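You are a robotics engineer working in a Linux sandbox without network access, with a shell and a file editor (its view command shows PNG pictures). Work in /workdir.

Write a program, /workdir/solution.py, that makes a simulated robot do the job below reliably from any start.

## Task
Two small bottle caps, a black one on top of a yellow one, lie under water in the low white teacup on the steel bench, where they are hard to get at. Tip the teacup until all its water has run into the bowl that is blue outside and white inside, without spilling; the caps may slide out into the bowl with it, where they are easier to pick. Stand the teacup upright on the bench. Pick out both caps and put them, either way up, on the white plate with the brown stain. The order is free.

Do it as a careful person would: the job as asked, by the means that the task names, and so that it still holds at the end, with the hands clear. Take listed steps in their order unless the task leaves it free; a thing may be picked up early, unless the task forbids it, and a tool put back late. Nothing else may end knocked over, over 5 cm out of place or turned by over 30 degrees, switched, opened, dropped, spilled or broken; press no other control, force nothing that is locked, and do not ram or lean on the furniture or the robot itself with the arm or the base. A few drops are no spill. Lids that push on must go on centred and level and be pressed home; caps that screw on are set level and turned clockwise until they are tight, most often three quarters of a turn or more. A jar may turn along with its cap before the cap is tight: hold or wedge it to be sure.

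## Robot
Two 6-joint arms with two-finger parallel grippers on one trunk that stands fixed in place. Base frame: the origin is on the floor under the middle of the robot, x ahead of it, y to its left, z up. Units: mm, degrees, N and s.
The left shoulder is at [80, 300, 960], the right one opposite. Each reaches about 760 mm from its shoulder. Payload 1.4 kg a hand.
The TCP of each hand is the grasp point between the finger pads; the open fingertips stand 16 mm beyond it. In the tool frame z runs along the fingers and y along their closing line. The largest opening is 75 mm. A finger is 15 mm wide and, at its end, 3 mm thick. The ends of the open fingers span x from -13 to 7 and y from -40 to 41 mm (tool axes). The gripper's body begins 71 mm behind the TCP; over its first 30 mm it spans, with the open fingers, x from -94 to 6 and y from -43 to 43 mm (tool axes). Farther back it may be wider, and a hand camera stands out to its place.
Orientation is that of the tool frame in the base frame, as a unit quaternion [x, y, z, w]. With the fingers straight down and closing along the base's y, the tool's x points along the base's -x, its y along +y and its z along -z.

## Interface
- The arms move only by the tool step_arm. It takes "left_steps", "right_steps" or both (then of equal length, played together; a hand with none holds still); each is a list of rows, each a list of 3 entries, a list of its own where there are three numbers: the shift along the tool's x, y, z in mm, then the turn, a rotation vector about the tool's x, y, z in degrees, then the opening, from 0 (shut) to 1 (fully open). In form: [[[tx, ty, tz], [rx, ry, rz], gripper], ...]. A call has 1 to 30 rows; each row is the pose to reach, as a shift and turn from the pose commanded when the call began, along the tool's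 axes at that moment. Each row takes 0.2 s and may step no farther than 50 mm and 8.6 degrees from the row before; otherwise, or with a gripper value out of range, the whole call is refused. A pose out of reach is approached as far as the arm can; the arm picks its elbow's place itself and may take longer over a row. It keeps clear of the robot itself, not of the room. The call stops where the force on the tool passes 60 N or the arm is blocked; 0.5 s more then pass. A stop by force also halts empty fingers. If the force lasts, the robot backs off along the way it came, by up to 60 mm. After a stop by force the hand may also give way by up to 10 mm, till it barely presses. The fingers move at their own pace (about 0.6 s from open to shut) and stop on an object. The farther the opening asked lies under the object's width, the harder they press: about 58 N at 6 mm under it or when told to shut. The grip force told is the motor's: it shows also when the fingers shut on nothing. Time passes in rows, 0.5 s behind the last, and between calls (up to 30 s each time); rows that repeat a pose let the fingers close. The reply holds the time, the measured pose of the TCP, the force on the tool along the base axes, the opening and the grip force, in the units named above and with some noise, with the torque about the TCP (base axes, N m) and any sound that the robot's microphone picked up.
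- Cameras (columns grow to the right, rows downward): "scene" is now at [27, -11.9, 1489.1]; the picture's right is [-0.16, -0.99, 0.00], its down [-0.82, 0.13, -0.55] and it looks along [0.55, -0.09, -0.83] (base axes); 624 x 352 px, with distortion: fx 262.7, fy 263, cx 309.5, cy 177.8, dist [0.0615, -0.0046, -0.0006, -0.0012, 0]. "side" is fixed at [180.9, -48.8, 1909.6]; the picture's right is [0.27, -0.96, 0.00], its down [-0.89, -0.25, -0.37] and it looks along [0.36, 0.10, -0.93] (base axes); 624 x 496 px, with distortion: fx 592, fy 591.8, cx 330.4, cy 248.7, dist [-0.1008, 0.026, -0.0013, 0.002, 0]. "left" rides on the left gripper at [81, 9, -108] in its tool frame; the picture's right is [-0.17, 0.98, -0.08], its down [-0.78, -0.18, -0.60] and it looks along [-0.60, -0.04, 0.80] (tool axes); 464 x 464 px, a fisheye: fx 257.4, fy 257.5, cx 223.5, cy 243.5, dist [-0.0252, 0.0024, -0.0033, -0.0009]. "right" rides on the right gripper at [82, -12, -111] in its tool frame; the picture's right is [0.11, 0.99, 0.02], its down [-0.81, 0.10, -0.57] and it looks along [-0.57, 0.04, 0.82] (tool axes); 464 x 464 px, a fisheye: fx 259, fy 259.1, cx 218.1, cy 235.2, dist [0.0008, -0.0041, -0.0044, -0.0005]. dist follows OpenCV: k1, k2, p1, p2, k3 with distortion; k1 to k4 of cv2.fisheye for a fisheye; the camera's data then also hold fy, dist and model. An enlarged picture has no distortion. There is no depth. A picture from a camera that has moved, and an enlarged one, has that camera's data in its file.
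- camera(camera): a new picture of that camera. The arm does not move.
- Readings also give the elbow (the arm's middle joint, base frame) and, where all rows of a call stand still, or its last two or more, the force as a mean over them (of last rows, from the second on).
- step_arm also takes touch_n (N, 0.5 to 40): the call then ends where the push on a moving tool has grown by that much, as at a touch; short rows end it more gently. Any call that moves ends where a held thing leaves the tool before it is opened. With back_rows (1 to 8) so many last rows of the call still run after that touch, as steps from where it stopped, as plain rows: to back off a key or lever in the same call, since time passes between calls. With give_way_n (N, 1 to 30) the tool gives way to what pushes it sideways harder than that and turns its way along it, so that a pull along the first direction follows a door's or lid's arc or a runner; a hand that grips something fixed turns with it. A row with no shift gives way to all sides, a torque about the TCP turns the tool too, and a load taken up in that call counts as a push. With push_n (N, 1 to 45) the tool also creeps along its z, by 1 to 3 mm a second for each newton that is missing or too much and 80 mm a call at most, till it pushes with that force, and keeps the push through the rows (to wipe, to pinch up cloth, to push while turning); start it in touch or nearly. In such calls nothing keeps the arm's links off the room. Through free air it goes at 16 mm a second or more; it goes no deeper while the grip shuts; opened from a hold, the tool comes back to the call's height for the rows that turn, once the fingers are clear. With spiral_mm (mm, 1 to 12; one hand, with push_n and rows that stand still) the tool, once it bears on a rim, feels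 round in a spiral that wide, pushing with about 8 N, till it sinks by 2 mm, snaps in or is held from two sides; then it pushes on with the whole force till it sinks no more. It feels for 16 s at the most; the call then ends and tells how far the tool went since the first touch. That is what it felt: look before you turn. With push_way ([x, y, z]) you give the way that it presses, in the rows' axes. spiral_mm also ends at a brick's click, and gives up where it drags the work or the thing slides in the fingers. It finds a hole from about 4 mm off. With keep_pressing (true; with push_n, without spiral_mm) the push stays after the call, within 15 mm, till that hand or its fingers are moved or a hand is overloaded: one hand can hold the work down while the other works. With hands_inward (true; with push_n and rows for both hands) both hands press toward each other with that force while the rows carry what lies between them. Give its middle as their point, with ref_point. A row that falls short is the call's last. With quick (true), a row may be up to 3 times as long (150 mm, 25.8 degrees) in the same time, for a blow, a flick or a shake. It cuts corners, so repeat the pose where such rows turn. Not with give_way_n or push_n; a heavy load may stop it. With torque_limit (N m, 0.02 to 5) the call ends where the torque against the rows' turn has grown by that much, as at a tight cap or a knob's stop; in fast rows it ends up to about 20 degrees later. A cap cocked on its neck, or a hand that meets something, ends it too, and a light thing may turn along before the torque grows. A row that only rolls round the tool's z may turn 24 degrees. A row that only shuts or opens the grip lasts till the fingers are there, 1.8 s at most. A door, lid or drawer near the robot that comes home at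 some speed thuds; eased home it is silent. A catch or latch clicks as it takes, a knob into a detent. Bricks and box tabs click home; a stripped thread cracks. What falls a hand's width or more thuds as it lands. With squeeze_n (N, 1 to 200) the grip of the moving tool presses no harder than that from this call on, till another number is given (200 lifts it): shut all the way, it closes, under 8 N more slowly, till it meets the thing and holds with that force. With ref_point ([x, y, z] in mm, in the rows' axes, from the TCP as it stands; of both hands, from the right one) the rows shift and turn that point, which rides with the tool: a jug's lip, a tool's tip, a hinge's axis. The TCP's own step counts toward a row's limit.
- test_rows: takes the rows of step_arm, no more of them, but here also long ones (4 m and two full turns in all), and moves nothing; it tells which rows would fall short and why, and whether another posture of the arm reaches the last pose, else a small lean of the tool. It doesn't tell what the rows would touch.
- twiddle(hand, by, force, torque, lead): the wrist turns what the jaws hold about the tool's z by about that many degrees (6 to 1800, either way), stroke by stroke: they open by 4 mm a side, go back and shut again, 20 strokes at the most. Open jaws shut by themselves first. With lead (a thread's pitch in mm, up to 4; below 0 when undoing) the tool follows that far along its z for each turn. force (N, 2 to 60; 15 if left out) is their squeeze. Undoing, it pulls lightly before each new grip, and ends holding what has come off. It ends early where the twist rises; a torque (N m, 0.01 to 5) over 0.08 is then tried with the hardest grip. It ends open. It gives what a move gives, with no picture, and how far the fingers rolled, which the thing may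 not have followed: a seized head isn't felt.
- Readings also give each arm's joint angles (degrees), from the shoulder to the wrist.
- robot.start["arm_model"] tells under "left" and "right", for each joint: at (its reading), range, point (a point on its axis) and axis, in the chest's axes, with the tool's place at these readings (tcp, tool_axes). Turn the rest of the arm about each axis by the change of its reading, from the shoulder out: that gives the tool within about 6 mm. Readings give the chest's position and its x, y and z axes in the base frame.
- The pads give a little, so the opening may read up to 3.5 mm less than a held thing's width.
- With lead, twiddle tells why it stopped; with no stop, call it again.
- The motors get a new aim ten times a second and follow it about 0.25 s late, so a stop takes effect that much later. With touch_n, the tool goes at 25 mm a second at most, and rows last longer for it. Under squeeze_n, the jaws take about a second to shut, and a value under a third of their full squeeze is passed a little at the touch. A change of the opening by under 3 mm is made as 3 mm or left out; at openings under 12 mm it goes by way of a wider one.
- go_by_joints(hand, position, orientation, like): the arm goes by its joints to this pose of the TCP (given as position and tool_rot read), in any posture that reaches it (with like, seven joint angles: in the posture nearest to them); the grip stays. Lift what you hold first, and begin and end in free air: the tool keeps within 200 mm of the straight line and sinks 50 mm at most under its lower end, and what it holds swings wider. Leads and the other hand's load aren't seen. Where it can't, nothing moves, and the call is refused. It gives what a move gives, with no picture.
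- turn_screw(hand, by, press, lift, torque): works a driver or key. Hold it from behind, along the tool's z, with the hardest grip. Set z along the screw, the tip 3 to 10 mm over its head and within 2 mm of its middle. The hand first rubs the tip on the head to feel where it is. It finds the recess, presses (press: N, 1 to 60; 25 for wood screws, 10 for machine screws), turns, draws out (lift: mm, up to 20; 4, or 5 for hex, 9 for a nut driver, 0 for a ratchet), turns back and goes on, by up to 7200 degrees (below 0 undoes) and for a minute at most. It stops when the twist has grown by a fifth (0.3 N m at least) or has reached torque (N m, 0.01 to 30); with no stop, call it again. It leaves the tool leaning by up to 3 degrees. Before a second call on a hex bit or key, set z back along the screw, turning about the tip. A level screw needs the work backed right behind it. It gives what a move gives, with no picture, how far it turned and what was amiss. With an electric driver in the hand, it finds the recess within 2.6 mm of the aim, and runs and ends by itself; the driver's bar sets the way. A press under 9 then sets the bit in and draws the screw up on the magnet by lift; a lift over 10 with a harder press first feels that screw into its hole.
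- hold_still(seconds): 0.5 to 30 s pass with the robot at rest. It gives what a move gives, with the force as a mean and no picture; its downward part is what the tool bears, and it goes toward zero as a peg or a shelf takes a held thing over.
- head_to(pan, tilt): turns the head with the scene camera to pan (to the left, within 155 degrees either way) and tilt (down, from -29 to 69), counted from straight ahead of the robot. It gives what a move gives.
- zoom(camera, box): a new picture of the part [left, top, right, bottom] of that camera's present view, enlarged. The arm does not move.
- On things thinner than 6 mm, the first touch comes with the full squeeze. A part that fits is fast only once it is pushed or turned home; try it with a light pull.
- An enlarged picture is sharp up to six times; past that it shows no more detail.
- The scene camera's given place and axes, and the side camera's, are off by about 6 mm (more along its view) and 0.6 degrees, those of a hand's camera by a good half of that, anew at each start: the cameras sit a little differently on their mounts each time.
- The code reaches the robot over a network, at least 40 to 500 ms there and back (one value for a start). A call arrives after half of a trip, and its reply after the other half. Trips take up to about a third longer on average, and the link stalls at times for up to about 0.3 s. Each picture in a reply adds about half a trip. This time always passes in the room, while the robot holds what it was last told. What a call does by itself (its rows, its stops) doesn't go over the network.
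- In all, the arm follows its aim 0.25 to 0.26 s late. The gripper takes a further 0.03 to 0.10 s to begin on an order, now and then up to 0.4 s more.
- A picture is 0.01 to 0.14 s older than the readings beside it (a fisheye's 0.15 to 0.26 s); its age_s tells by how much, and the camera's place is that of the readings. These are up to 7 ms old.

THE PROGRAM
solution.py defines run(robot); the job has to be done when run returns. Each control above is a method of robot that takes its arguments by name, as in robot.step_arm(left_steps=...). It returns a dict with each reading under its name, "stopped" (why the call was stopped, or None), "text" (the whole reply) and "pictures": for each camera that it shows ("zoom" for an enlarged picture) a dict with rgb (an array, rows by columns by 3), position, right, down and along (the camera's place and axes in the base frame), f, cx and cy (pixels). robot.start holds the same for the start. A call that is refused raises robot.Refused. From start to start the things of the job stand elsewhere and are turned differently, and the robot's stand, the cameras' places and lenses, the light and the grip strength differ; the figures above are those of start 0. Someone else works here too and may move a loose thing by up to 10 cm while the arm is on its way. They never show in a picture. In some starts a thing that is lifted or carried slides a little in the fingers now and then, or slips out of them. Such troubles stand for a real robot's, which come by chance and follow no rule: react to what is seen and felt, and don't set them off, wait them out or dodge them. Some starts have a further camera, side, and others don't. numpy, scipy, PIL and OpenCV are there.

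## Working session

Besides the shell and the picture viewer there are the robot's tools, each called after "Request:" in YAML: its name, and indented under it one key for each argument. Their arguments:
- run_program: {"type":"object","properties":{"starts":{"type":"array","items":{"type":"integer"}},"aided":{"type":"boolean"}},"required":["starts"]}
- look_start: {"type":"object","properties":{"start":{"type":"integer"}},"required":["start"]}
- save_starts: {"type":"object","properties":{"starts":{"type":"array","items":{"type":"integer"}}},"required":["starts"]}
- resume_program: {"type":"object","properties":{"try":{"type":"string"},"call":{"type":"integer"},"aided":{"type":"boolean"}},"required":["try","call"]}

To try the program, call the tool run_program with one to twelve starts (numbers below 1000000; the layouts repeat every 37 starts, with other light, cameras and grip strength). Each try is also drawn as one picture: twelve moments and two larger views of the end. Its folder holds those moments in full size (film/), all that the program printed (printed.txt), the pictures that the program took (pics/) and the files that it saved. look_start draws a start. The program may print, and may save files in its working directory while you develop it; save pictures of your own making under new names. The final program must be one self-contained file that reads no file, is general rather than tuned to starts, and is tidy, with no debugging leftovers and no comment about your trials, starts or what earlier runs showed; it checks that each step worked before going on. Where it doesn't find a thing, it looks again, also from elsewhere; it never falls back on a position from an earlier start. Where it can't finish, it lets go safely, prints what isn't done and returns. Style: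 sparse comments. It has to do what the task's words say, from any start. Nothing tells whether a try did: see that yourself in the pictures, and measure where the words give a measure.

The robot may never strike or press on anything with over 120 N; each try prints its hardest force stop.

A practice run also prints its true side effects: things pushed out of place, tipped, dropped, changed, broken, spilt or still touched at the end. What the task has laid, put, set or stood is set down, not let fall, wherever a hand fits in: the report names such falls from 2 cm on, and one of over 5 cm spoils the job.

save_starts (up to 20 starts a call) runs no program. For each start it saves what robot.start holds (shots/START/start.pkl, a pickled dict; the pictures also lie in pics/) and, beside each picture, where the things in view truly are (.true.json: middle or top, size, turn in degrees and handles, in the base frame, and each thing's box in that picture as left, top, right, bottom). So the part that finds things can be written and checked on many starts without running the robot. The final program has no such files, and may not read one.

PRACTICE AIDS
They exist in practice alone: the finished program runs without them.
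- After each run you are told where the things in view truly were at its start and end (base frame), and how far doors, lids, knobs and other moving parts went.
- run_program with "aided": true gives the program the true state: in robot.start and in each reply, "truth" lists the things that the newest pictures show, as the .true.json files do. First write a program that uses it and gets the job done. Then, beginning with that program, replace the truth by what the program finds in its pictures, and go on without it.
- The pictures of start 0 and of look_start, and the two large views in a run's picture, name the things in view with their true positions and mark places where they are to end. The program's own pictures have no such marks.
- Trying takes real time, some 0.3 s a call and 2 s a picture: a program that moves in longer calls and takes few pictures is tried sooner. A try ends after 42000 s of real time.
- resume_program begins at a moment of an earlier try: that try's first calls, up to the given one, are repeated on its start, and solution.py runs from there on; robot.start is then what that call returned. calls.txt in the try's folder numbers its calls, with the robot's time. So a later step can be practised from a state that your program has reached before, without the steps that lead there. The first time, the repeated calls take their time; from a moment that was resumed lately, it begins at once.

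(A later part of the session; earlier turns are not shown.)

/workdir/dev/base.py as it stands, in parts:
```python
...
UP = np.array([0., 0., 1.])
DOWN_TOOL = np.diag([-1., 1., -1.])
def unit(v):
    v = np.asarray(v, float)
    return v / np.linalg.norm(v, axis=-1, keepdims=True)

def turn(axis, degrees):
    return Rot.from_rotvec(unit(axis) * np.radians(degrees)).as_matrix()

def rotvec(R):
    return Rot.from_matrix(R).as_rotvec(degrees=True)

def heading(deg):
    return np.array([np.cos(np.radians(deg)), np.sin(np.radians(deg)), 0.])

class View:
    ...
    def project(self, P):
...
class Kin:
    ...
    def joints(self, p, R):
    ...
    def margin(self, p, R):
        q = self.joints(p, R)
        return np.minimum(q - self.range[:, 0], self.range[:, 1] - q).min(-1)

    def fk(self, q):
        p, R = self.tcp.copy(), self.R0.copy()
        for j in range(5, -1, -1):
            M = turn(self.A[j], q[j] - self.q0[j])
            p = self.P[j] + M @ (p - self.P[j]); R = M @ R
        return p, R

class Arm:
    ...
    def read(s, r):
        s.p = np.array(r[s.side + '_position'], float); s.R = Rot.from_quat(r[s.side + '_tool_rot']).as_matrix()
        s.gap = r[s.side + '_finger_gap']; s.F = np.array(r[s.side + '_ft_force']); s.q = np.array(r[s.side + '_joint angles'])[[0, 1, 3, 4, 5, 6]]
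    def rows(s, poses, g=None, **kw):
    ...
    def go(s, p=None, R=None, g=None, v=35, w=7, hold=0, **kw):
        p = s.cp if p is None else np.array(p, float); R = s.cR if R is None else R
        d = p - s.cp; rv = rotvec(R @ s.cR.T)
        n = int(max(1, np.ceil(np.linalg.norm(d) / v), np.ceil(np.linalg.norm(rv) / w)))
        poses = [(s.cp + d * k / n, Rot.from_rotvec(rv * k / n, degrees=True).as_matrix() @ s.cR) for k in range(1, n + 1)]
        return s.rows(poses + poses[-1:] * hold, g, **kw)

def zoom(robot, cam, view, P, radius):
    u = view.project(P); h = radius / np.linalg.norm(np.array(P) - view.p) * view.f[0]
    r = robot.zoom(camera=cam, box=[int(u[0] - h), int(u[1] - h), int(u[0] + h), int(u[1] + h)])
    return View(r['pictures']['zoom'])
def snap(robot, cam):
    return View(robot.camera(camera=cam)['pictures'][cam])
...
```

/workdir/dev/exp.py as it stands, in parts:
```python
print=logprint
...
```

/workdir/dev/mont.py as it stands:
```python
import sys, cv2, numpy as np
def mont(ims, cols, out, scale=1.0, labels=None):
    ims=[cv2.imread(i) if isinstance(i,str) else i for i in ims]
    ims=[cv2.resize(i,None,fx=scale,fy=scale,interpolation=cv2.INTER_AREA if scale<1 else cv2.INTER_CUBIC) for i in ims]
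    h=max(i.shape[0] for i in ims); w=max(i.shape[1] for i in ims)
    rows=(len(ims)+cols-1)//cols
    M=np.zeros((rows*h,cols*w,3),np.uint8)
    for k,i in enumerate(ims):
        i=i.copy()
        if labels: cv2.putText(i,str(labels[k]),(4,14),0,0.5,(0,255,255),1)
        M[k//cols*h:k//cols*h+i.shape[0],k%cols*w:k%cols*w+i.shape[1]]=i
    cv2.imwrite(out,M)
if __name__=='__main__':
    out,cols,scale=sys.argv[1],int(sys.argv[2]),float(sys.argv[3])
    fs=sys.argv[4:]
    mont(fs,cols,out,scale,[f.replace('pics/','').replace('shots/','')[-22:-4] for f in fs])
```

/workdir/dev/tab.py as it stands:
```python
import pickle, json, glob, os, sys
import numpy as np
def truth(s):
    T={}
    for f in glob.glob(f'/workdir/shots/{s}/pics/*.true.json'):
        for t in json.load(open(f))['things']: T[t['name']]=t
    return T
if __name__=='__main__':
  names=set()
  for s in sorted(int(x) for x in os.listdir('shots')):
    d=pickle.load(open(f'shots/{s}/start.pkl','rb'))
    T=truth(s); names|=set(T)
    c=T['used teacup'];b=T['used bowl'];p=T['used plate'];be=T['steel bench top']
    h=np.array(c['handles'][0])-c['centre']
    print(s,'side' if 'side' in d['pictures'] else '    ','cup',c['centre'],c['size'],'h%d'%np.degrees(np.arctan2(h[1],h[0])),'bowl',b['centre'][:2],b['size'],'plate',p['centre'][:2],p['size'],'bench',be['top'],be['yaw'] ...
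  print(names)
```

View /tmp/a.png

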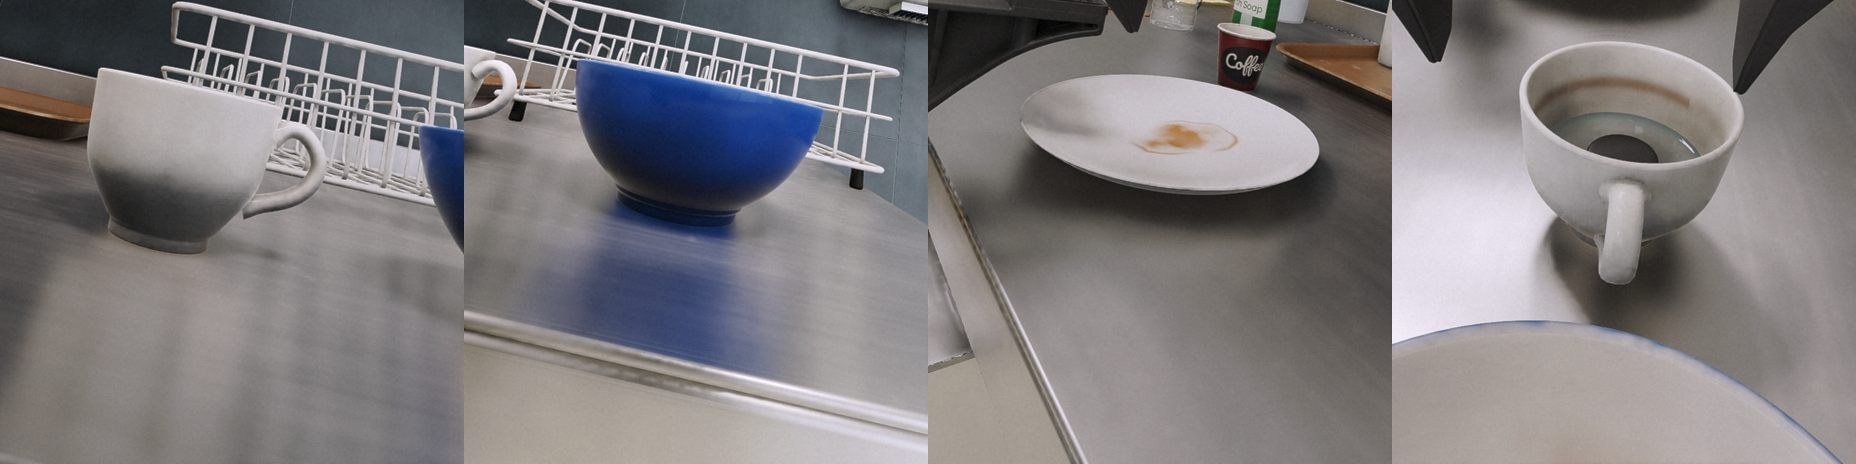

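```bash
cd /workdir/dev; cat > vis.py <<'E'
from base import *
#BEGIN
class Shape:
    def __init__(self, profile, lip):
        h, r = np.array(profile, float).T
        self.height, self.radius, self.lip, self.foot = h[-1], r[-1], lip, r[0]
        self.h = np.linspace(0, self.height - lip, 16)[1:]
        self.r = np.interp(self.h, h, r)
        self.slope = np.gradient(self.r, self.h)

CUP = Shape([(0, 24), (5, 25), (12, 30.5), (20, 35.5), (28, 38.5), (36, 40), (62, 43)], 1.8)
BOWL = Shape([(0, 37), (6, 38), (12, 47), (22, 57.5), (35, 66), (50, 71.5), (68, 74.5)], 1.2)
PLATE = Shape([(0, 55), (20, 99.3)], 1.0)

def frame(axis):
    x = unit(np.cross([0, 1, 0] if abs(axis[1]) < 0.9 else [1, 0, 0], axis))
    return np.stack([x, np.cross(axis, x), axis], 1)

def outline(shape, eye, n=72):
    """Edge points, outward normals and polarity of a round vessel, in a frame at its rim's middle."""
    a = np.linspace(0, 2 * np.pi, n, endpoint=False)
    out = np.stack([np.cos(a), np.sin(a), 0 * a], 1)
    core = out * (shape.radius - shape.lip) - UP * shape.lip
    N = unit(np.cross(np.cross(UP, out), eye - core))
    pts, nrm, pol = [core + N * shape.lip], [N], [np.zeros(n)]
    if shape is CUP:
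        pts.append(core - N * shape.lip); nrm.append(N); pol.append(np.ones(n))
    if shape is not PLATE:
        d, az = np.hypot(eye[0], eye[1]), np.arctan2(eye[1], eye[0])
        z = shape.h - shape.height
        c = (shape.r + shape.slope * (eye[2] - z)) / max(d, 1e-6)
        ok = (np.abs(c) < 1) & (shape.h > 8)
        for s in (-1, 1):
            b = az + s * np.arccos(c[ok])
            o = np.stack([np.cos(b), np.sin(b), 0 * b], 1)
            pts.append(o * shape.r[ok, None] + UP * z[ok, None]); nrm.append(unit(o - UP * shape.slope[ok, None])); pol.append(np.zeros(ok.sum()))
    return np.concatenate(pts), np.concatenate(nrm), np.concatenate(pol)

def sample(img, px):
    px = px.astype(np.float32)
    return cv2.remap(img, px[..., 0], px[..., 1], cv2.INTER_LINEAR, borderMode=cv2.BORDER_REPLICATE)

def edge_strength(view, px, n, pol, reach):
    if not hasattr(view, 'soft'):
        view.soft = cv2.GaussianBlur(view.rgb.astype(np.float32), (0, 0), 0.9)
    s = np.arange(-reach - 1, reach + 1.01, 0.5)
    v = np.log(sample(view.soft, px[:, None] + n[:, None] * s[:, None]) + 25)
    d = v[:, 4:] - v[:, :-4]
    g = np.where(pol[:, None] == 0, np.sqrt((d * d).mean(-1)), np.maximum(d.mean(-1) * pol[:, None], 0))
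    inside = (px > 2).all(1) & (px < [view.w - 3, view.h - 3]).all(1)
    return s[2:-2], g * inside[:, None]

def fit_vessel(view, shape, top, axis=UP, tilt=0.0, reach=(6, 3, 2, 1.2, 1.2)):
    top, B = np.array(top, float), frame(axis)
    total = np.zeros(2)
    for mm in reach:
        P, N, pol = outline(shape, (view.p - top) @ B)
        place = lambda x: view.project(top + x[:3] + P @ (B @ Rot.from_rotvec([x[3], x[4], 0], degrees=True).as_matrix()).T)
        px = place(np.zeros(5))
        n = view.project(top + (P + N) @ B.T) - px
        scale = np.median(np.linalg.norm(n, axis=1)); n = unit(n)
        span = max(2, round(mm * scale))
        s, g = edge_strength(view, px, n, pol, span)
        k = (g * (1 - 0.5 * (s / span) ** 2)).argmax(1)
        off, strength = s[k], g[np.arange(len(k)), k]
        w = np.sqrt(np.clip(strength / 0.05, 0, 1)) * (np.abs(off) < span)
        res = lambda x: np.r_[w * (((place(x) - px) * n).sum(1) - off), (total + x[3:]) / max(tilt, 1e-3)]
        x = least_squares(res, np.zeros(5), loss='soft_l1', f_scale=max(0.5, span / 6), max_nfev=12).x
        top = top + x[:3]; total += x[3:]
        B = B @ Rot.from_rotvec([x[3], x[4], 0], degrees=True).as_matrix()
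    good = (strength > 0.025) & (np.abs(off) <= max(1.0, 0.7 * scale))
    return top, B[:, 2], good.mean()
#END
def mk(d):
    v=View.__new__(View); v.__dict__=dict(d); return v
def draw(im,view,shape,top,axis=UP,col=(0,0,255)):
    B=frame(axis); P,N,pol=outline(shape,(view.p-top)@B)
    for u in view.project(top+P@B.T):
        cv2.circle(im,tuple(int(round(c)) for c in u),1,col,-1)
E
cat > t4.py <<'E'
from vis import *
from mont import mont
log=pickle.load(open('/workdir/runs/005_start0/views.pkl','rb'))
cup=np.array([531.5,-39.2,913]); bowl=np.array([540,-223,919.]); plate=np.array([471,267,871.])
ims=[]
for l in log:
    if not l['z']: continue
    v=mk(l['z'][0]); nm=l['name']
    sh,top=(BOWL,bowl) if 'bowl' in nm else (PLATE,plate) if nm=='plate' else (CUP,cup)
    best=None
    for dx in [-8,0,8]:
      for dy in [-8,0,8]:
        r=fit_vessel(v,sh,top+v.R@[dx,dy,0],tilt=5,reach=(10,6,3,2,1.2,1.2))
        if best is None or r[2]>best[2]: best=r
    t,ax,q=best
    print(nm,np.round(l['q']),'d',t-top,'tilt',np.degrees(np.cross(UP,ax))[:2],'q %.2f'%q, 'rel tcp',np.round(top-l['p']))
    im=v.rgb[...,::-1].copy(); draw(im,v,sh,top,col=(0,255,0)); draw(im,v,sh,t,ax); ims.append(im[::-1,::-1].copy())
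mont(ims[:4]+ims[5:],4,'/tmp/a.png')
E
python3 t4.py
```

```text
cupside [ 52.   0. 139. -28. 133.  16.] d [-0.25 -7.05 10.49] tilt [ 5.85 -1.99] q 0.53 rel tcp [139.  13. -52.]
bowlside [ 15. -28. 159. -24.  99.   3.] d [ 6.71  8.32 12.01] tilt [3.43 0.01] q 0.88 rel tcp [149.  12. -46.]
plate [48. 12. 99. 20. 88. -1.] d [-5.43 -5.95 -2.75] tilt [-2.09  2.2 ] q 0.69 rel tcp [  94.  210. -130.]
pre90 [ 17.  49.  30.  87.  59. -68.] d [-1.2   4.36 11.59] tilt [4.6  0.56] q 0.75 rel tcp [ 18.  72. -93.]
pre50 [ 16.  52.  29.  88.  59. -72.] d [ 0.4   1.82 11.33] tilt [5.53 0.91] q 0.69 rel tcp [ 11.  77. -68.]
cuptop [ 17.  53.  27.  88.  61. -68.] d [-0.78  5.1  11.13] tilt [5.45 0.73] q 0.69 rel tcp [  9.  76. -70.]
bowltop [11. 53. 26. 87. 97. 44.] d [ 7.97 -1.57 -4.72] tilt [ 4.91 -0.08] q 0.98 rel tcp [  3. -24. -60.]
bowltop [ 8. 56. 26. 87. 98. 36.] d [ 9.01 -0.85 -3.1 ] tilt [ 5.02 -0.18] q 0.98 rel tcp [  1.   4. -37.]
bowltop [  9.  58.  22.  87.  87. -13.] d [ 5.09  4.66 -4.27] tilt [5.54 0.02] q 0.89 rel tcp [ -1.  -1. -35.]
```

View /tmp/a.png

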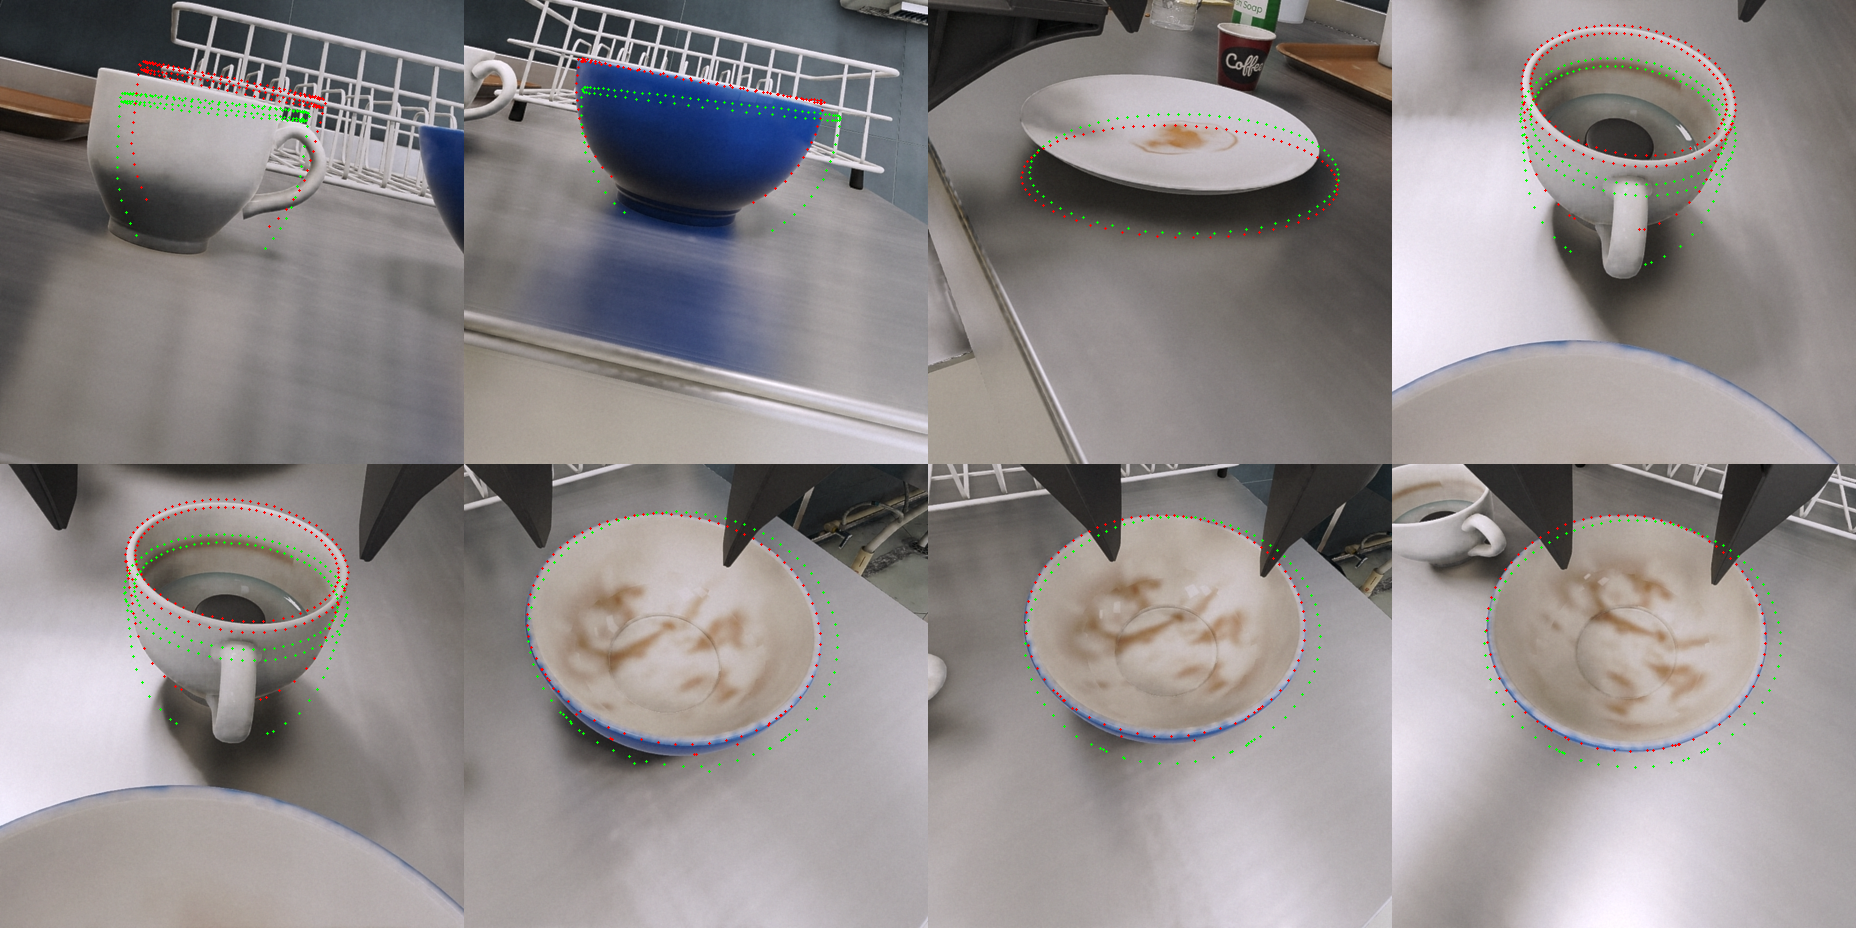

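```bash
cd /workdir/dev
cat > t5.py <<'E'
from vis import *
from tab import truth
d=pickle.load(open('/workdir/shots/0/start.pkl','rb'))
K=Kin(d['arm_model']['right'],np.array(d['chest position']))
def tool(az,lean): return turn(UP,az)@turn([0,1,0],-lean)@DOWN_TOOL
def grasp(az,lean):
    f=heading(az); e=heading(az+90)
    R=turn(f,-6.5)@tool(az,lean)
    tip=e*38.5+f*5-UP*24
    return tip-R@[7,0,16],R
for s in [0,3,5,6,4,10,11,21,22,34]:
    T=truth(s); b=np.array(T['used bowl']['centre'])+[0,0,34]
    out='%2d r=%3d'%(s,np.hypot(b[0]-60,b[1]+300))
    for lean in [30,40,50]:
        gp,gR=grasp(0,lean)
        best=[]
        for u in range(-150,-20,15):
            U=heading(u); top=0
            for th in range(90,160,5):
                M=np.array([turn(UP,psi-u)@turn(np.cross(UP,U),th) for psi in range(-180,180,5)])
                P=np.array([heading(psi) for psi in range(-180,180,5)])
                p=b+UP*10-P*15+M@(gp-U*41); R=M@gR
                m=K.margin(p,R); q=K.joints(p,R)
                W=p+R@K.wrist
                ok=(m>4)&(np.abs(q[:,4]-90)<65)&(W[:,2]>b[2]-68+75)
                if ok.any(): top=th; i=np.argmax(np.where(ok,m,-9)); info=(u,-180+5*i,int(W[i,2]-b[2]+68))
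            if top: best.append((top,info[2],info))
        out+='  | %d: '%lean+' '.join('%d:%d/%d'%(i[0],t,i[2]) for t,_,i in best if t>=115)
    print(out)
pl=[np.hypot(truth(s)['used plate']['centre'][0]-60,truth(s)['used plate']['centre'][1]+300) for s in range(37)]
print(np.sort(np.round(pl)))
pl=[np.hypot(truth(s)['used teacup']['centre'][0]-60,truth(s)['used teacup']['centre'][1]+313) for s in range(37)]
print(np.sort(np.round(pl)))
pl=[np.hypot(truth(s)['used bowl']['centre'][0]-60,truth(s)['used bowl']['centre'][1]+300) for s in range(37)]
print(np.sort(np.round(pl)))
E
python3 t5.py
```

```text
 0 r=486  | 30:   | 40:   | 50: -75:115/132 -60:115/149 -45:120/144 -30:115/165
 3 r=514  | 30:   | 40: -75:115/120  | 50: -75:115/132 -60:115/149 -45:115/160 -30:120/148
 5 r=322  | 30:   | 40:   | 50: -60:115/149 -45:120/144 -30:115/165
 6 r=649  | 30: -105:115/90 -90:120/85 -75:120/93 -60:125/80  | 40: -105:115/86 -90:120/90 -75:125/88 -60:130/81  | 50: -105:115/85 -90:125/82 -75:130/86 -60:115/149 -45:115/160
 4 r=600  | 30: -90:115/102 -75:120/93 -60:120/97  | 40: -90:115/105 -75:120/104  | 50: -90:120/96 -75:125/102 -60:115/149 -45:115/160 -30:120/148
10 r=355  | 30:   | 40:   | 50: -60:115/149 -45:115/160 -30:120/148
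11 r=423  | 30:   | 40:   | 50: -75:115/132 -60:115/149 -45:115/160 -30:120/148
21 r=327  | 30:   | 40:   | 50: -60:115/149 -45:115/160 -30:120/148
22 r=485  | 30:   | 40:   | 50: -75:115/132 -60:115/149 -45:120/144 -30:115/165
34 r=579  | 30: -90:115/102 -75:115/110  | 40: -90:115/105 -75:120/104  | 50: -90:115/110 -75:125/102 -60:115/149 -45:120/144 -30:115/165
[513. 545. 548. 571. 586. 588. 588. 589. 600. 601. 612. 614. 614. 627. 630. 638. 644. 646. 652. 652. 656. 658. 664. 665. 685. 687. 695. 695. 697. 699. 699. 700. 701. 709. 713. 737. 743.]
[449. 455. 456. 462. 462. 469. 469. 472. 472. 473. 474. 475. 476. 480. 485. 490. 493. 496. 498. 506. 507. 510. 511. 516. 525. 529. 535. 535. 539. 540. 541. 546. 550. 557. 559. 569. 594.]
[322. 327. 340. 341. 355. 423. 427. 431. 432. 451. 451. 455. 468. 481. 485. 485. 486. 492. 495. 497. 498. 514. 515. 522. 526. 531. 533. 533. 536. 537. 544. 563. 563. 579. 582. 600. 650.]
```

```bash
cd /workdir/dev; cat > t5.py <<'E'
from vis import *
from tab import truth
d=pickle.load(open('/workdir/shots/0/start.pkl','rb'))
K=Kin(d['arm_model']['right'],np.array(d['chest position']))
def tool(az,lean): return turn(UP,az)@turn([0,1,0],-lean)@DOWN_TOOL
def grasp(az,lean):
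    f=heading(az); e=heading(az+90)
    R=turn(f,-6.5)@tool(az,lean)
    tip=e*38.5+f*10-UP*22
    return tip-R@[7,0,16],R
H=[[x,y,-75,8] for x in (-90,-66,-44,-20,2) for y in (-40,0,40)]+[[x,y,-45,6] for x in(-90,-60,-30,2) for y in(-22,22)]+[[-44,0,z,32] for z in(-100,-130)]+[[-44,0,-166,45],[82,-12,-110,20]]
H=np.array(H,float)
def lift(P,rad,b):
    rho=np.hypot(P[...,0]-b[0],P[...,1]-b[1]); m=rad+15
    need=np.where(np.abs(rho-74)<m, b[2]+np.sqrt(np.maximum(m*m-(rho-74)**2,0)), np.where(rho<74,b[2]-30+rad,b[2]-48+m))
    return (need-P[...,2]).max(-1)
PSI=np.arange(-180,180,5)
for s in [0,5,6,11,34]:
    T=truth(s); b=np.array(T['used bowl']['centre'])+[0,0,34]
    print('%2d r=%3d'%(s,np.hypot(b[0]-60,b[1]+300)))
    for lean in [40,50,58]:
        gp,gR=grasp(0,lean); out='   %d '%lean
        for th in [105,115,120,125,130,135]:
            best=None
            for u in range(-200,21,10):
                U=heading(u)
                M=np.array([turn(UP,psi-u) for psi in PSI])@turn(np.cross(UP,U),th)
                P=np.array([heading(psi) for psi in PSI])
                p=b-P*15+M@(gp-U*41); R=M@gR
                up=np.maximum(0,lift(p[:,None]+np.einsum('nij,kj->nki',R,H[:,:3]),H[:,3],b))
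                for extra in (0,20,40):
                    pp=p+UP*(up[:,None]+extra)
                    m=K.margin(pp,R); q=K.joints(pp,R)
                    ok=(m>4)&(np.abs(q[:,4]-90)<75)
                    if ok.any():
                        i=np.argmin(np.where(ok,up-0.01*m,1e9))
                        if best is None or up[i]+extra-0.01*m[i]<best[0]: best=(up[i]+extra-0.01*m[i],u,PSI[i],q[i])
            out+=' | %d: '%th+('h%d u%d psi%d %s'%(*best[:3],best[3][3:].astype(int)) if best else '-')
        print(out)
E
python3 t5.py
```

```text
 0 r=486
   40  | 105: h0 u-50 psi-95 [-5 26 93] | 115: h7 u-70 psi-180 [-82 146 112] | 120: h55 u-70 psi-175 [-83 139 111] | 125: - | 130: - | 135: -
   50  | 105: h0 u-40 psi-90 [24 32 82] | 115: h0 u-50 psi-85 [-4 21 94] | 120: h3 u-60 psi-80 [-40  17 113] | 125: h29 u-40 psi-90 [ -9  16 111] | 130: - | 135: -
   58  | 105: h0 u-30 psi-90 [43 41 81] | 115: h0 u-30 psi-90 [36 31 84] | 120: h0 u-50 psi-80 [-1 22 93] | 125: h4 u-60 psi-75 [-36  17 113] | 130: h16 u-40 psi-85 [  0  16 104] | 135: h53 u-20 psi-100 [ 13  15 112]
 5 r=322
   40  | 105: h0 u-60 psi-110 [-38  25  95] | 115: h11 u-50 psi-110 [-47  16 110] | 120: - | 125: - | 130: - | 135: -
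   50  | 105: h0 u-40 psi-110 [ 4 34 87] | 115: h0 u-50 psi-105 [-26  22  97] | 120: h5 u-50 psi-100 [-28  15  98] | 125: h29 u-40 psi-110 [-31  16 113] | 130: - | 135: -
   58  | 105: h0 u-20 psi-105 [42 41 76] | 115: h0 u-30 psi-110 [13 32 88] | 120: h0 u-50 psi-100 [-22  23  96] | 125: h5 u-50 psi-95 [-21  16  95] | 130: h16 u-40 psi-105 [-23  17 106] | 135: h53 u-20 psi130 [ 82 163 -63]
 6 r=649
   40  | 105: h0 u-90 psi-175 [-62 140  87] | 115: h7 u-70 psi160 [-58 164 106] | 120: h15 u-70 psi165 [-71 157 102] | 125: h25 u-80 psi-155 [-80 111 109] | 130: h38 u-70 psi-175 [-81 132 111] | 135: h66 u-50 psi155 [-83 157 111]
   50  | 105: h0 u-90 psi-170 [-60 146  88] | 115: h0 u-60 psi-85 [  9  26 107] | 120: h7 u-70 psi170 [-54 163 113] | 125: h15 u-70 psi170 [-70 163 105] | 130: h27 u-70 psi175 [-77 156 105] | 135: h38 u-60 psi165 [-78 162 110]
   58  | 105: h0 u-90 psi-165 [-57 150  89] | 115: h0 u-60 psi-85 [  2  34 104] | 120: h0 u-60 psi-80 [ 10  27 109] | 125: h6 u-50 psi-85 [ 19  26 113] | 130: h22 u-80 psi-165 [-77 147 106] | 135: h27 u-70 psi175 [-80 164 103]
11 r=423
   40  | 105: h0 u-60 psi-120 [-28  25  95] | 115: h11 u-50 psi-120 [-35  17 110] | 120: - | 125: - | 130: - | 135: -
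   50  | 105: h0 u-40 psi-120 [12 34 86] | 115: h0 u-50 psi-115 [-17  23  97] | 120: h5 u-50 psi-110 [-17  15  99] | 125: h40 u-30 psi-125 [ -3  17 109] | 130: - | 135: -
   58  | 105: h0 u-30 psi-115 [38 40 78] | 115: h0 u-30 psi-120 [23 32 88] | 120: h0 u-50 psi-110 [-13  23  97] | 125: h4 u-60 psi-100 [-40  15 110] | 130: h16 u-40 psi-115 [-14  17 108] | 135: h59 u-10 psi-135 [ 15  15 111]
34 r=579
   40  | 105: h0 u-50 psi-100 [13 26 93] | 115: h7 u-70 psi160 [-68 159 109] | 120: h15 u-70 psi170 [-79 146 108] | 125: h29 u-60 psi155 [-83 160 111] | 130: - | 135: -
   50  | 105: h0 u-50 psi-95 [21 33 88] | 115: h0 u-50 psi-90 [15 21 95] | 120: h5 u-50 psi-90 [  2  18 106] | 125: h15 u-70 psi170 [-79 158 109] | 130: h47 u-70 psi-180 [-81 145 113] | 135: -
   58  | 105: h0 u-50 psi-90 [27 38 84] | 115: h0 u-40 psi-95 [32 32 93] | 120: h0 u-50 psi-85 [18 22 94] | 125: h5 u-50 psi-85 [  7  19 104] | 130: h16 u-40 psi-90 [ 20  17 106] | 135: h59 u-10 psi-110 [ 62  15 108]
```

```bash
cd /workdir/dev; cat > exp.py <<'E'
print=logprint
def tool(az,lean): return turn(UP,az)@turn([0,1,0],-lean)@DOWN_TOOL
def jgo(A,p,R,hold=2):
    q0=A.kin.joints(A.cp,A.cR); q1=A.kin.joints(p,R)
    for n in range(1,90):
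        ps=[A.kin.fk(q0+(q1-q0)*k/n) for k in range(n+1)]
        if all(np.linalg.norm(a[0]-b[0])<45 and np.linalg.norm(rotvec(a[1].T@b[1]))<8 for a,b in zip(ps,ps[1:])): break
    return A.rows(ps[1:]+ps[-1:]*hold)
def run(robot):
    T={t['name']:t for t in robot.start['truth']}
    A=Arm(robot,'right'); L=Arm(robot,'left')
    bz=T['steel bench top']['top'][2]
    A.go([*A.cp[:2],max(A.cp[2],1010)],tool(0,20)); L.go([*L.cp[:2],max(L.cp[2],1010)],tool(0,20))
    jgo(A,np.array([230,-520,1040.]),tool(-52,15)); jgo(L,np.array([230,520,1040.]),tool(52,15))
    robot.head_to(pan=-8,tilt=52)
    sc=snap(robot,'scene')
    wide=View(robot.zoom(camera='scene',box=[132,75,492,277])['pictures']['zoom'])
    c=T['used teacup']; hd=unit((np.array(c['handles'][0])-c['centre'])*[1,1,0])
    cup=np.array(c['centre'])-13*hd; cup[2]=bz+62
    bowl=np.array(T['used bowl']['centre']); bowl[2]=bz+68
    plate=np.array(T['used plate']['centre']); plate[2]=bz+20
    zs=[zoom(robot,'scene',sc,P,r).__dict__ for P,r in [(cup,90),(bowl,110),(plate,130)]]
    log=[]; rng=np.random.default_rng(1)
    H=np.array([[82,-12,-110],[-94,43,-71],[-94,-43,-71],[0,40,16],[0,-40,16],[-44,0,-166],[-90,60,-40],[-90,-60,-40]])
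    for tgt,n in [(bowl,10),(cup,3),(plate,3)]:
      k=0
      while k<n:
        R=tool(rng.uniform(-75,75),rng.uniform(10,70))@turn(UP,rng.uniform(-30,100) if tgt is bowl else 0)
        p=np.r_[tgt[:2]+rng.uniform(-110,110,2),bz+rng.uniform(140,230)]
        cam=p+R@[82,-12,-110]; d=unit(tgt-cam)@R
        if A.kin.margin(p,R)<6 or abs(A.kin.joints(p,R)[4]-90)>70: continue
        if (p+H@R.T)[:,2].min()<bz+120 or not -0.4<d[0]<0.05 or abs(d[1])>0.4 or d[2]<0: continue
        jgo(A,p,R); k+=1
        v=snap(robot,'right')
        log.append(dict(p=A.p,R=A.R,q=A.q,v=v.__dict__))
    pickle.dump(dict(log=log,cup=cup,bowl=bowl,plate=plate,scene=sc.__dict__,wide=wide.__dict__,zs=zs,kin=A.kin.__dict__),open('views.pkl','wb'))
E
cat base.py exp.py > ../solution.py
```

```text
(no output)
```

Request:
run_program:
  starts: [0,5,6,11]
  aided: true

```text
start 0: the program ran to its end; ended at 57 s after 42 calls; force stops 0; side effects: none; picture: runs/006_start0/film.png
truly, at the start (base frame, mm): used teacup middle [533.0, -52.0, 882.0], turned -84.0 degrees; used bowl middle [540.0, -223.0, 885.0], turned 98.0 degrees; steel bench top top [694.0, 401.0, 851.0], turned -84.0 degrees; drink bottle cap middle [531.0, -40.0, 877.0], turned -84.0 degrees; used plate middle [471.0, 267.0, 861.0], turned -48.0 degrees; steel bench drawer middle [526.0, 382.0, 709.0], slid to 0.0 (shut 0.0, open 605.0); used paper cup middle [599.0, 400.0, 880.0], turned -110.0 degrees; used teaspoon middle [472.0, 684.0, 858.0], turned -89.0 degrees; used fork middle [394.0, 730.0, 862.0], turned -84.0 degrees
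truly, at the end (base frame, mm): used teacup middle [533.0, -52.0, 882.0], turned -84.0 degrees; used bowl middle [540.0, -223.0, 885.0], turned 98.0 degrees; steel bench top top [694.0, 401.0, 851.0], turned -84.0 degrees; drink bottle cap middle [531.0, -40.0, 877.0], turned -84.0 degrees; used plate middle [471.0, 267.0, 861.0], turned -48.0 degrees; used fork middle [394.0, 730.0, 862.0], turned -84.0 degrees; used paper cup middle [599.0, 400.0, 880.0], turned -110.0 degrees; used teaspoon middle [472.0, 684.0, 858.0], turned -89.0 degrees; steel bench drawer middle [526.0, 382.0, 709.0], slid to 0.0 (shut 0.0, open 605.0); dish brush middle [322.0, 923.0, 871.0], turned -84.0 degrees; bread crumb middle [584.0, 691.0, 854.0], turned 70.0 degrees; water bottle middle [640.0, 661.0, 958.0], turned 115.0 degrees
truly, parts that move: steel bench drawer slides from 0 (shut) to 605 (open) mm: 0 at the start, 0 to 0 on the way, 0 at the end

start 5: the program ran to its end; ended at 75 s after 42 calls; force stops 0; side effects: none; picture: runs/006_start5/film.png
truly, at the start (base frame, mm): used teacup middle [467.0, -50.0, 877.0], turned -94.0 degrees; used bowl middle [382.0, -286.0, 880.0], turned -63.0 degrees; steel bench top top [708.0, 366.0, 846.0], turned -94.0 degrees; drink bottle cap middle [468.0, -38.0, 872.0], turned -94.0 degrees; used plate middle [489.0, 180.0, 856.0], turned 73.0 degrees; steel bench drawer middle [538.0, 378.0, 705.0], slid to 0.0 (shut 0.0, open 605.0); used paper cup middle [635.0, 483.0, 875.0], turned -108.0 degrees; dish rack middle [842.0, -214.0, 912.0], turned -94.0 degrees; used fork middle [472.0, 744.0, 857.0], turned -94.0 degrees
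truly, at the end (base frame, mm): used teacup middle [467.0, -50.0, 877.0], turned -94.0 degrees; used bowl middle [382.0, -286.0, 880.0], turned -63.0 degrees; steel bench top top [708.0, 366.0, 846.0], turned -94.0 degrees; drink bottle cap middle [468.0, -38.0, 872.0], turned -94.0 degrees; used plate middle [489.0, 180.0, 856.0], turned 73.0 degrees; used fork middle [472.0, 744.0, 857.0], turned -94.0 degrees; used paper cup middle [635.0, 483.0, 875.0], turned -108.0 degrees
truly, parts that move: steel bench drawer slides from 0 (shut) to 605 (open) mm: 0 at the start, 0 to 0 on the way, 0 at the end

start 6: the program ran to its end; ended at 59 s after 42 calls; force stops 0; side effects: none; picture: runs/006_start6/film.png
truly, at the start (base frame, mm): used teacup middle [574.0, -70.0, 877.0], turned -85.0 degrees; used bowl middle [705.0, -223.0, 880.0], turned -159.0 degrees; steel bench top top [744.0, 380.0, 846.0], turned -85.0 degrees; drink bottle cap middle [573.0, -58.0, 872.0], turned -85.0 degrees; used plate middle [569.0, 107.0, 856.0], turned 0.0 degrees; steel bench drawer middle [575.0, 364.0, 704.0], slid to 0.0 (shut 0.0, open 605.0); used paper cup middle [706.0, 366.0, 875.0], turned -119.0 degrees; used fork middle [451.0, 714.0, 857.0], turned -85.0 degrees; used teaspoon middle [520.0, 720.0, 853.0], turned -85.0 degrees; water bottle middle [726.0, 602.0, 952.0], turned 18.0 degrees
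truly, at the end (base frame, mm): used teacup middle [574.0, -70.0, 877.0], turned -85.0 degrees; used bowl middle [705.0, -223.0, 880.0], turned -159.0 degrees; steel bench top top [744.0, 380.0, 846.0], turned -85.0 degrees; drink bottle cap middle [573.0, -58.0, 872.0], turned -85.0 degrees; used plate middle [569.0, 107.0, 856.0], turned 0.0 degrees; used fork middle [451.0, 714.0, 857.0], turned -85.0 degrees; used teaspoon middle [520.0, 720.0, 853.0], turned -85.0 degrees; used paper cup middle [706.0, 366.0, 875.0], turned -119.0 degrees; dish brush middle [382.0, 908.0, 866.0], turned -85.0 degrees
truly, parts that move: steel bench drawer slides from 0 (shut) to 605 (open) mm: 0 at the start, 0 to 0 on the way, 0 at the end

start 11: the program ran to its end; ended at 65 s after 42 calls; force stops 0; side effects: none; picture: runs/006_start11/film.png
truly, at the start (base frame, mm): used teacup middle [503.0, -181.0, 885.0], turned -90.0 degrees; used bowl middle [468.0, -413.0, 888.0], turned 164.0 degrees; steel bench top top [713.0, 251.0, 854.0], turned -90.0 degrees; drink bottle cap middle [503.0, -169.0, 880.0], turned -90.0 degrees; used plate middle [558.0, 9.0, 864.0], turned -41.0 degrees; steel bench drawer middle [544.0, 251.0, 713.0], slid to 0.0 (shut 0.0, open 605.0); used paper cup middle [650.0, 342.0, 884.0], turned -99.0 degrees; used fork middle [452.0, 611.0, 865.0], turned -90.0 degrees; used teaspoon middle [538.0, 588.0, 862.0], turned -110.0 degrees; bread crumb middle [640.0, 611.0, 858.0], turned -24.0 degrees; bread crumb middle [630.0, 633.0, 857.0], turned -55.0 degrees; bread crumb middle [683.0, 615.0, 858.0], turned 68.0 degrees; bread crumb middle [644.0, 661.0, 858.0], turned 37.0 degrees; pump bottle of dish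 soap middle [802.0, 471.0, 923.0], turned -90.0 degrees
truly, at the end (base frame, mm): used teacup middle [503.0, -181.0, 885.0], turned -90.0 degrees; used bowl middle [468.0, -413.0, 888.0], turned 164.0 degrees; steel bench top top [713.0, 251.0, 854.0], turned -90.0 degrees; drink bottle cap middle [503.0, -169.0, 880.0], turned -90.0 degrees; used plate middle [558.0, 9.0, 864.0], turned -41.0 degrees; used fork middle [452.0, 611.0, 865.0], turned -90.0 degrees; used teaspoon middle [538.0, 588.0, 862.0], turned -110.0 degrees; dish brush middle [402.0, 811.0, 874.0], turned -90.0 degrees; steel bench drawer middle [544.0, 251.0, 713.0], slid to 0.0 (shut 0.0, open 605.0)
truly, parts that move: steel bench drawer slides from 0 (shut) to 605 (open) mm: 0 at the start, 0 to 0 on the way, 0 at the end; pump bottle of dish soap pump slides from 0 (shut) to 13 (open) mm: -0 at the start, -0 to -0 on the way, -0 at the end
```

```bash
cd /workdir/dev; python3 - <<'E'
s=open('vis.py').read()
s=s.replace("(12, 30.5), (20, 35.5), (28, 38.5), (36, 40), (62, 43)","(12, 31), (20, 36.3), (28, 39.6), (36, 41), (62, 43)")
s=s.replace("""    inside = (px > 2).all(1) & (px < [view.w - 3, view.h - 3]).all(1)
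    return s[2:-2], g * inside[:, None]""","""    return s[2:-2], g * visible(view, px)[:, None]""")
s=s.replace("""    return top, B[:, 2], good.mean()
""","""    return top, B[:, 2], good.sum() / max(visible(view, px).sum(), 0.55 * len(px))

FINGER = np.array([(7, 16), (-3, 16), (-52, -27), (-90, -40), (-90, -52), (7, -52)], float)
def gripper_mask(view, p, R, gap):
    parts = [np.array([(x, y, z) for x in (-96, 9) for y in (-52, 52) for z in (-50, -82)], float),
             np.array([(x, y, z) for x in (-74, -14) for y in (-28, 28) for z in (-82, -150)], float)]
    for s in (-1, 1):
        parts.append(np.array([(x, s * (gap / 2 + k * (3 + 0.37 * (16 - z))), z) for x, z in FINGER for k in (0, 1)]))
    mask = np.zeros((view.h, view.w), np.uint8)
    for V in parts:
        P = (V[:, None] + V[None]).reshape(-1, 3) / 2
        cv2.fillConvexPoly(mask, cv2.convexHull(np.int32(np.clip(view.project(p + P @ R.T), -3000, 3000))), 1)
    k = int(view.f[0] * 0.03) * 2 + 1
    if view.fisheye:
        yy, xx = np.mgrid[:view.h, :view.w]
        mask |= np.hypot(xx - view.c[0], yy - view.c[1]) > 1.03 * view.f[0]
    view.hidden = cv2.dilate(mask, cv2.getStructuringElement(cv2.MORPH_ELLIPSE, (k, k))) > 0

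def visible(view, px):
    x, y = px[..., 0], px[..., 1]
    ok = (x > 2) & (y > 2) & (x < view.w - 3) & (y < view.h - 3)
    if hasattr(view, 'hidden'):
        ok &= ~view.hidden[np.clip(y, 0, view.h - 1).astype(int), np.clip(x, 0, view.w - 1).astype(int)]
    return ok

def rim_scores(view, shape, tops, axis, blur):
    scale = view.f[0] / np.linalg.norm(tops.mean(0) - view.p)
    grey = np.log(cv2.GaussianBlur(view.rgb[..., :2].mean(2, dtype=np.float32), (0, 0), max(1, blur * scale)) + 25)
    grad = np.dstack([cv2.Sobel(grey, -1, 1, 0), cv2.Sobel(grey, -1, 0, 1)]) * (max(1, blur * scale) / 3.2)
    grad /= np.linalg.norm(grad, axis=2, keepdims=True) + 0.06
    a = np.linspace(0, 2 * np.pi, 40, endpoint=False)
    ring = np.stack([np.cos(a), np.sin(a), 0 * a], 1) @ frame(axis).T * shape.radius
    out = []
    for part in np.array_split(tops, 1 + len(tops) // 8000):
        px = view.project(part[:, None] + ring)
        t = unit(np.roll(px, 1, 1) - np.roll(px, -1, 1) + 1e-9)
        g, ok = sample(grad, px), visible(view, px)
        s = np.abs(g[..., 0] * t[..., 1] - g[..., 1] * t[..., 0]) - np.abs((g * t).sum(-1))
        out.append((s * ok).sum(1) / np.maximum(ok.sum(1), 26))
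    return np.concatenate(out)

def find_near(view, shape, top, axis=UP, span=27, tilt=5):
    F = frame(unit(top - view.p))
    g = np.arange(-span, span + 1, 3.0)
    tops = top + np.stack(np.meshgrid(g, g, [-16, -8, 0, 8, 16]), -1).reshape(-1, 3) @ F.T
    side = np.cross(F[:, 2], axis)
    fits = []
    for t in (-4, 0, 4):
        ax = turn(side, t) @ axis
        s = rim_scores(view, shape, tops, ax, 1.5)
        fits.append(fit_vessel(view, shape, tops[s.argmax()], ax, tilt, reach=(5, 3, 2, 1.5, 1.5)))
    return max(fits, key=lambda f: f[2])
""")
open('vis.py','w').write(s)
E
cat > t6.py <<'E'
from vis import *
from mont import mont
import time
ims=[]; ALL={}
for s in [0,5,6,11]:
    D=pickle.load(open(f'/workdir/runs/006_start{s}/views.pkl','rb'))
    print('start',s,end=' scene: ')
    for nm,sh,z in zip(['cup','bowl','plate'],[CUP,BOWL,PLATE],D['zs']):
        t,ax,q=find_near(mk(z),sh,D[nm],tilt=0.6); print(nm,np.round(t-D[nm],1),'%.2f'%q,end='; ')
    print()
    obs=[]; t0=time.time()
    for i,l in enumerate(D['log']):
        v=mk(l['v']); gripper_mask(v,l['p'],l['R'],75)
        nm,sh=('bowl',BOWL) if i<10 else ('cup',CUP) if i<13 else ('plate',PLATE)
        t,ax,q=find_near(v,sh,D[nm],span=36)
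        obs.append(dict(nm=nm,q=l['q'],p=l['p'],R=l['R'],top=t,ax=ax,qual=q,true=D[nm],cam=v.p))
        im=v.rgb[...,::-1].copy(); im[v.hidden]=im[v.hidden]//2+[60,0,0]; draw(im,v,sh,t,ax); 
        if s==6: ims.append(im[::-1,::-1].copy())
    print(np.round([o['qual'] for o in obs],2),time.time()-t0)
    ALL[s]=(D['kin'],obs)
pickle.dump(ALL,open('/tmp/obs.pkl','wb'))
mont(ims[6:],5,'/tmp/a.png',0.8)
E
python3 t6.py
cat > t7.py <<'E'
from vis import *
ALL=pickle.load(open('/tmp/obs.pkl','rb'))
for s,(kd,obs) in ALL.items():
    K=Kin.__new__(Kin); K.__dict__=kd
    obs=[o for o in obs if o['qual']>0.72]
    def res(x,mode):
        r=[]
        for o in obs:
            q=K.joints(o['p'],o['R']); p0,R0=K.fk(q)
            p,R=K.fk(q+x[:6])
            p=p+R@x[6:9]; R=R@Rot.from_rotvec(x[9:12],degrees=True).as_matrix()
            r+=list(p+R@(R0.T@(o['top']-p0))-o['true'])+list(np.degrees((R@R0.T@o['ax'])[:2])*1.5)
        return np.r_[r,x/np.array([3]*6+[3*mode+1e-3]*3+[0.5*mode+1e-3]*3)]
    r=res(np.zeros(12),1)[:-12].reshape(-1,5); print(s,len(obs),'raw rms',np.sqrt((r**2).mean(0)))
    for mode in (0,1):
        x=least_squares(res,np.zeros(12),args=(mode,),loss='soft_l1',f_scale=2).x
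        r=res(x,mode)[:-12].reshape(-1,5); print('   x',np.round(x,1),'rms',np.sqrt((r**2).mean(0)))
E
python3 t7.py
```

```text
start 0 scene: cup [-7.1 -2.7 19.2] 0.73; bowl [ 5.1 -3.7  5.9] 1.00; plate [-0.2 -3.7  9.1] 1.00; 
[0.99 1.   0.98 0.95 1.   1.   0.99 0.99 0.98 0.98 0.97 0.82 0.83 0.75 0.86 0.64] 1.702639102935791
start 5 scene: cup [-1.3  9.2  6.8] 0.80; bowl [  8.7   8.5 -11. ] 1.00; plate [ 4.3  9.8 -0.3] 1.00; 
[1.   1.   0.99 1.   0.99 0.98 0.91 1.   1.   1.   0.86 0.9  0.88 1.   0.88 0.94] 1.7738306522369385
start 6 scene: cup [-16.2   6.3   7.1] 0.73; bowl [  1.3   6.  -10.6] 0.97; plate [-13.5   6.2   0.8] 1.00; 
[0.99 0.97 0.92 0.96 0.95 1.   0.96 0.99 0.94 0.97 0.7  0.89 0.95 0.91 0.99 0.86] 1.673149585723877
start 11 scene: cup [-9.   8.6  7.3] 0.76; bowl [  6.9   2.7 -10.5] 0.97; plate [-5.1  7.5  0.1] 1.00; 
[0.99 0.97 1.   0.95 1.   1.   0.95 1.   0.99 1.   0.96 0.94 0.84 0.96 0.89 1.  ] 1.6645371913909912
0 15 raw rms [10.73  9.54  9.76  2.53  8.1 ]
   x [ 1.5  0.5 -1.2  2.3  3.9 -2.9  0.  -0.  -0.   0.   0.   0. ] rms [7.37 4.49 5.6  2.31 1.85]
   x [ 1.5  0.8 -0.9  1.3  3.4 -3.4  3.8  1.2 -5.1  0.5  0.1 -0.1] rms [8.1  2.57 4.47 2.35 1.68]
5 16 raw rms [2.1  2.96 8.36 2.43 1.75]
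   x [-0.6  1.5 -0.5  0.3 -1.   1.  -0.   0.   0.  -0.  -0.  -0. ] rms [1.77 2.01 1.74 1.29 1.28]
   x [-0.5  1.4 -1.2  1.3 -0.9  1.   0.7  0.2  4.2  0.2 -0.3  0. ] rms [1.02 1.01 1.8  1.27 1.29]
6 15 raw rms [3.76 2.06 5.53 1.56 1.03]
   x [-0.1  0.1  0.3  0.2 -0.2  0.6  0.   0.  -0.   0.   0.  -0. ] rms [2.68 2.03 2.79 1.16 1.07]
   x [-0.4  0.1  0.   0.3 -0.7  0.1  3.9  1.4  0.8  0.4  0.  -0. ] rms [2.2  1.45 2.15 0.94 1.26]
11 16 raw rms [4.02 4.3  4.54 1.74 1.88]
   x [-0.2  1.  -1.2  1.5 -0.7  1.3  0.   0.  -0.  -0.   0.  -0. ] rms [2.5  2.02 3.22 1.7  1.16]
   x [-0.4  1.  -1.2  1.2 -0.8  0.7  2.9  3.2 -1.3  0.2 -0.1 -0. ] rms [2.   1.17 2.61 1.38 1.05]
```

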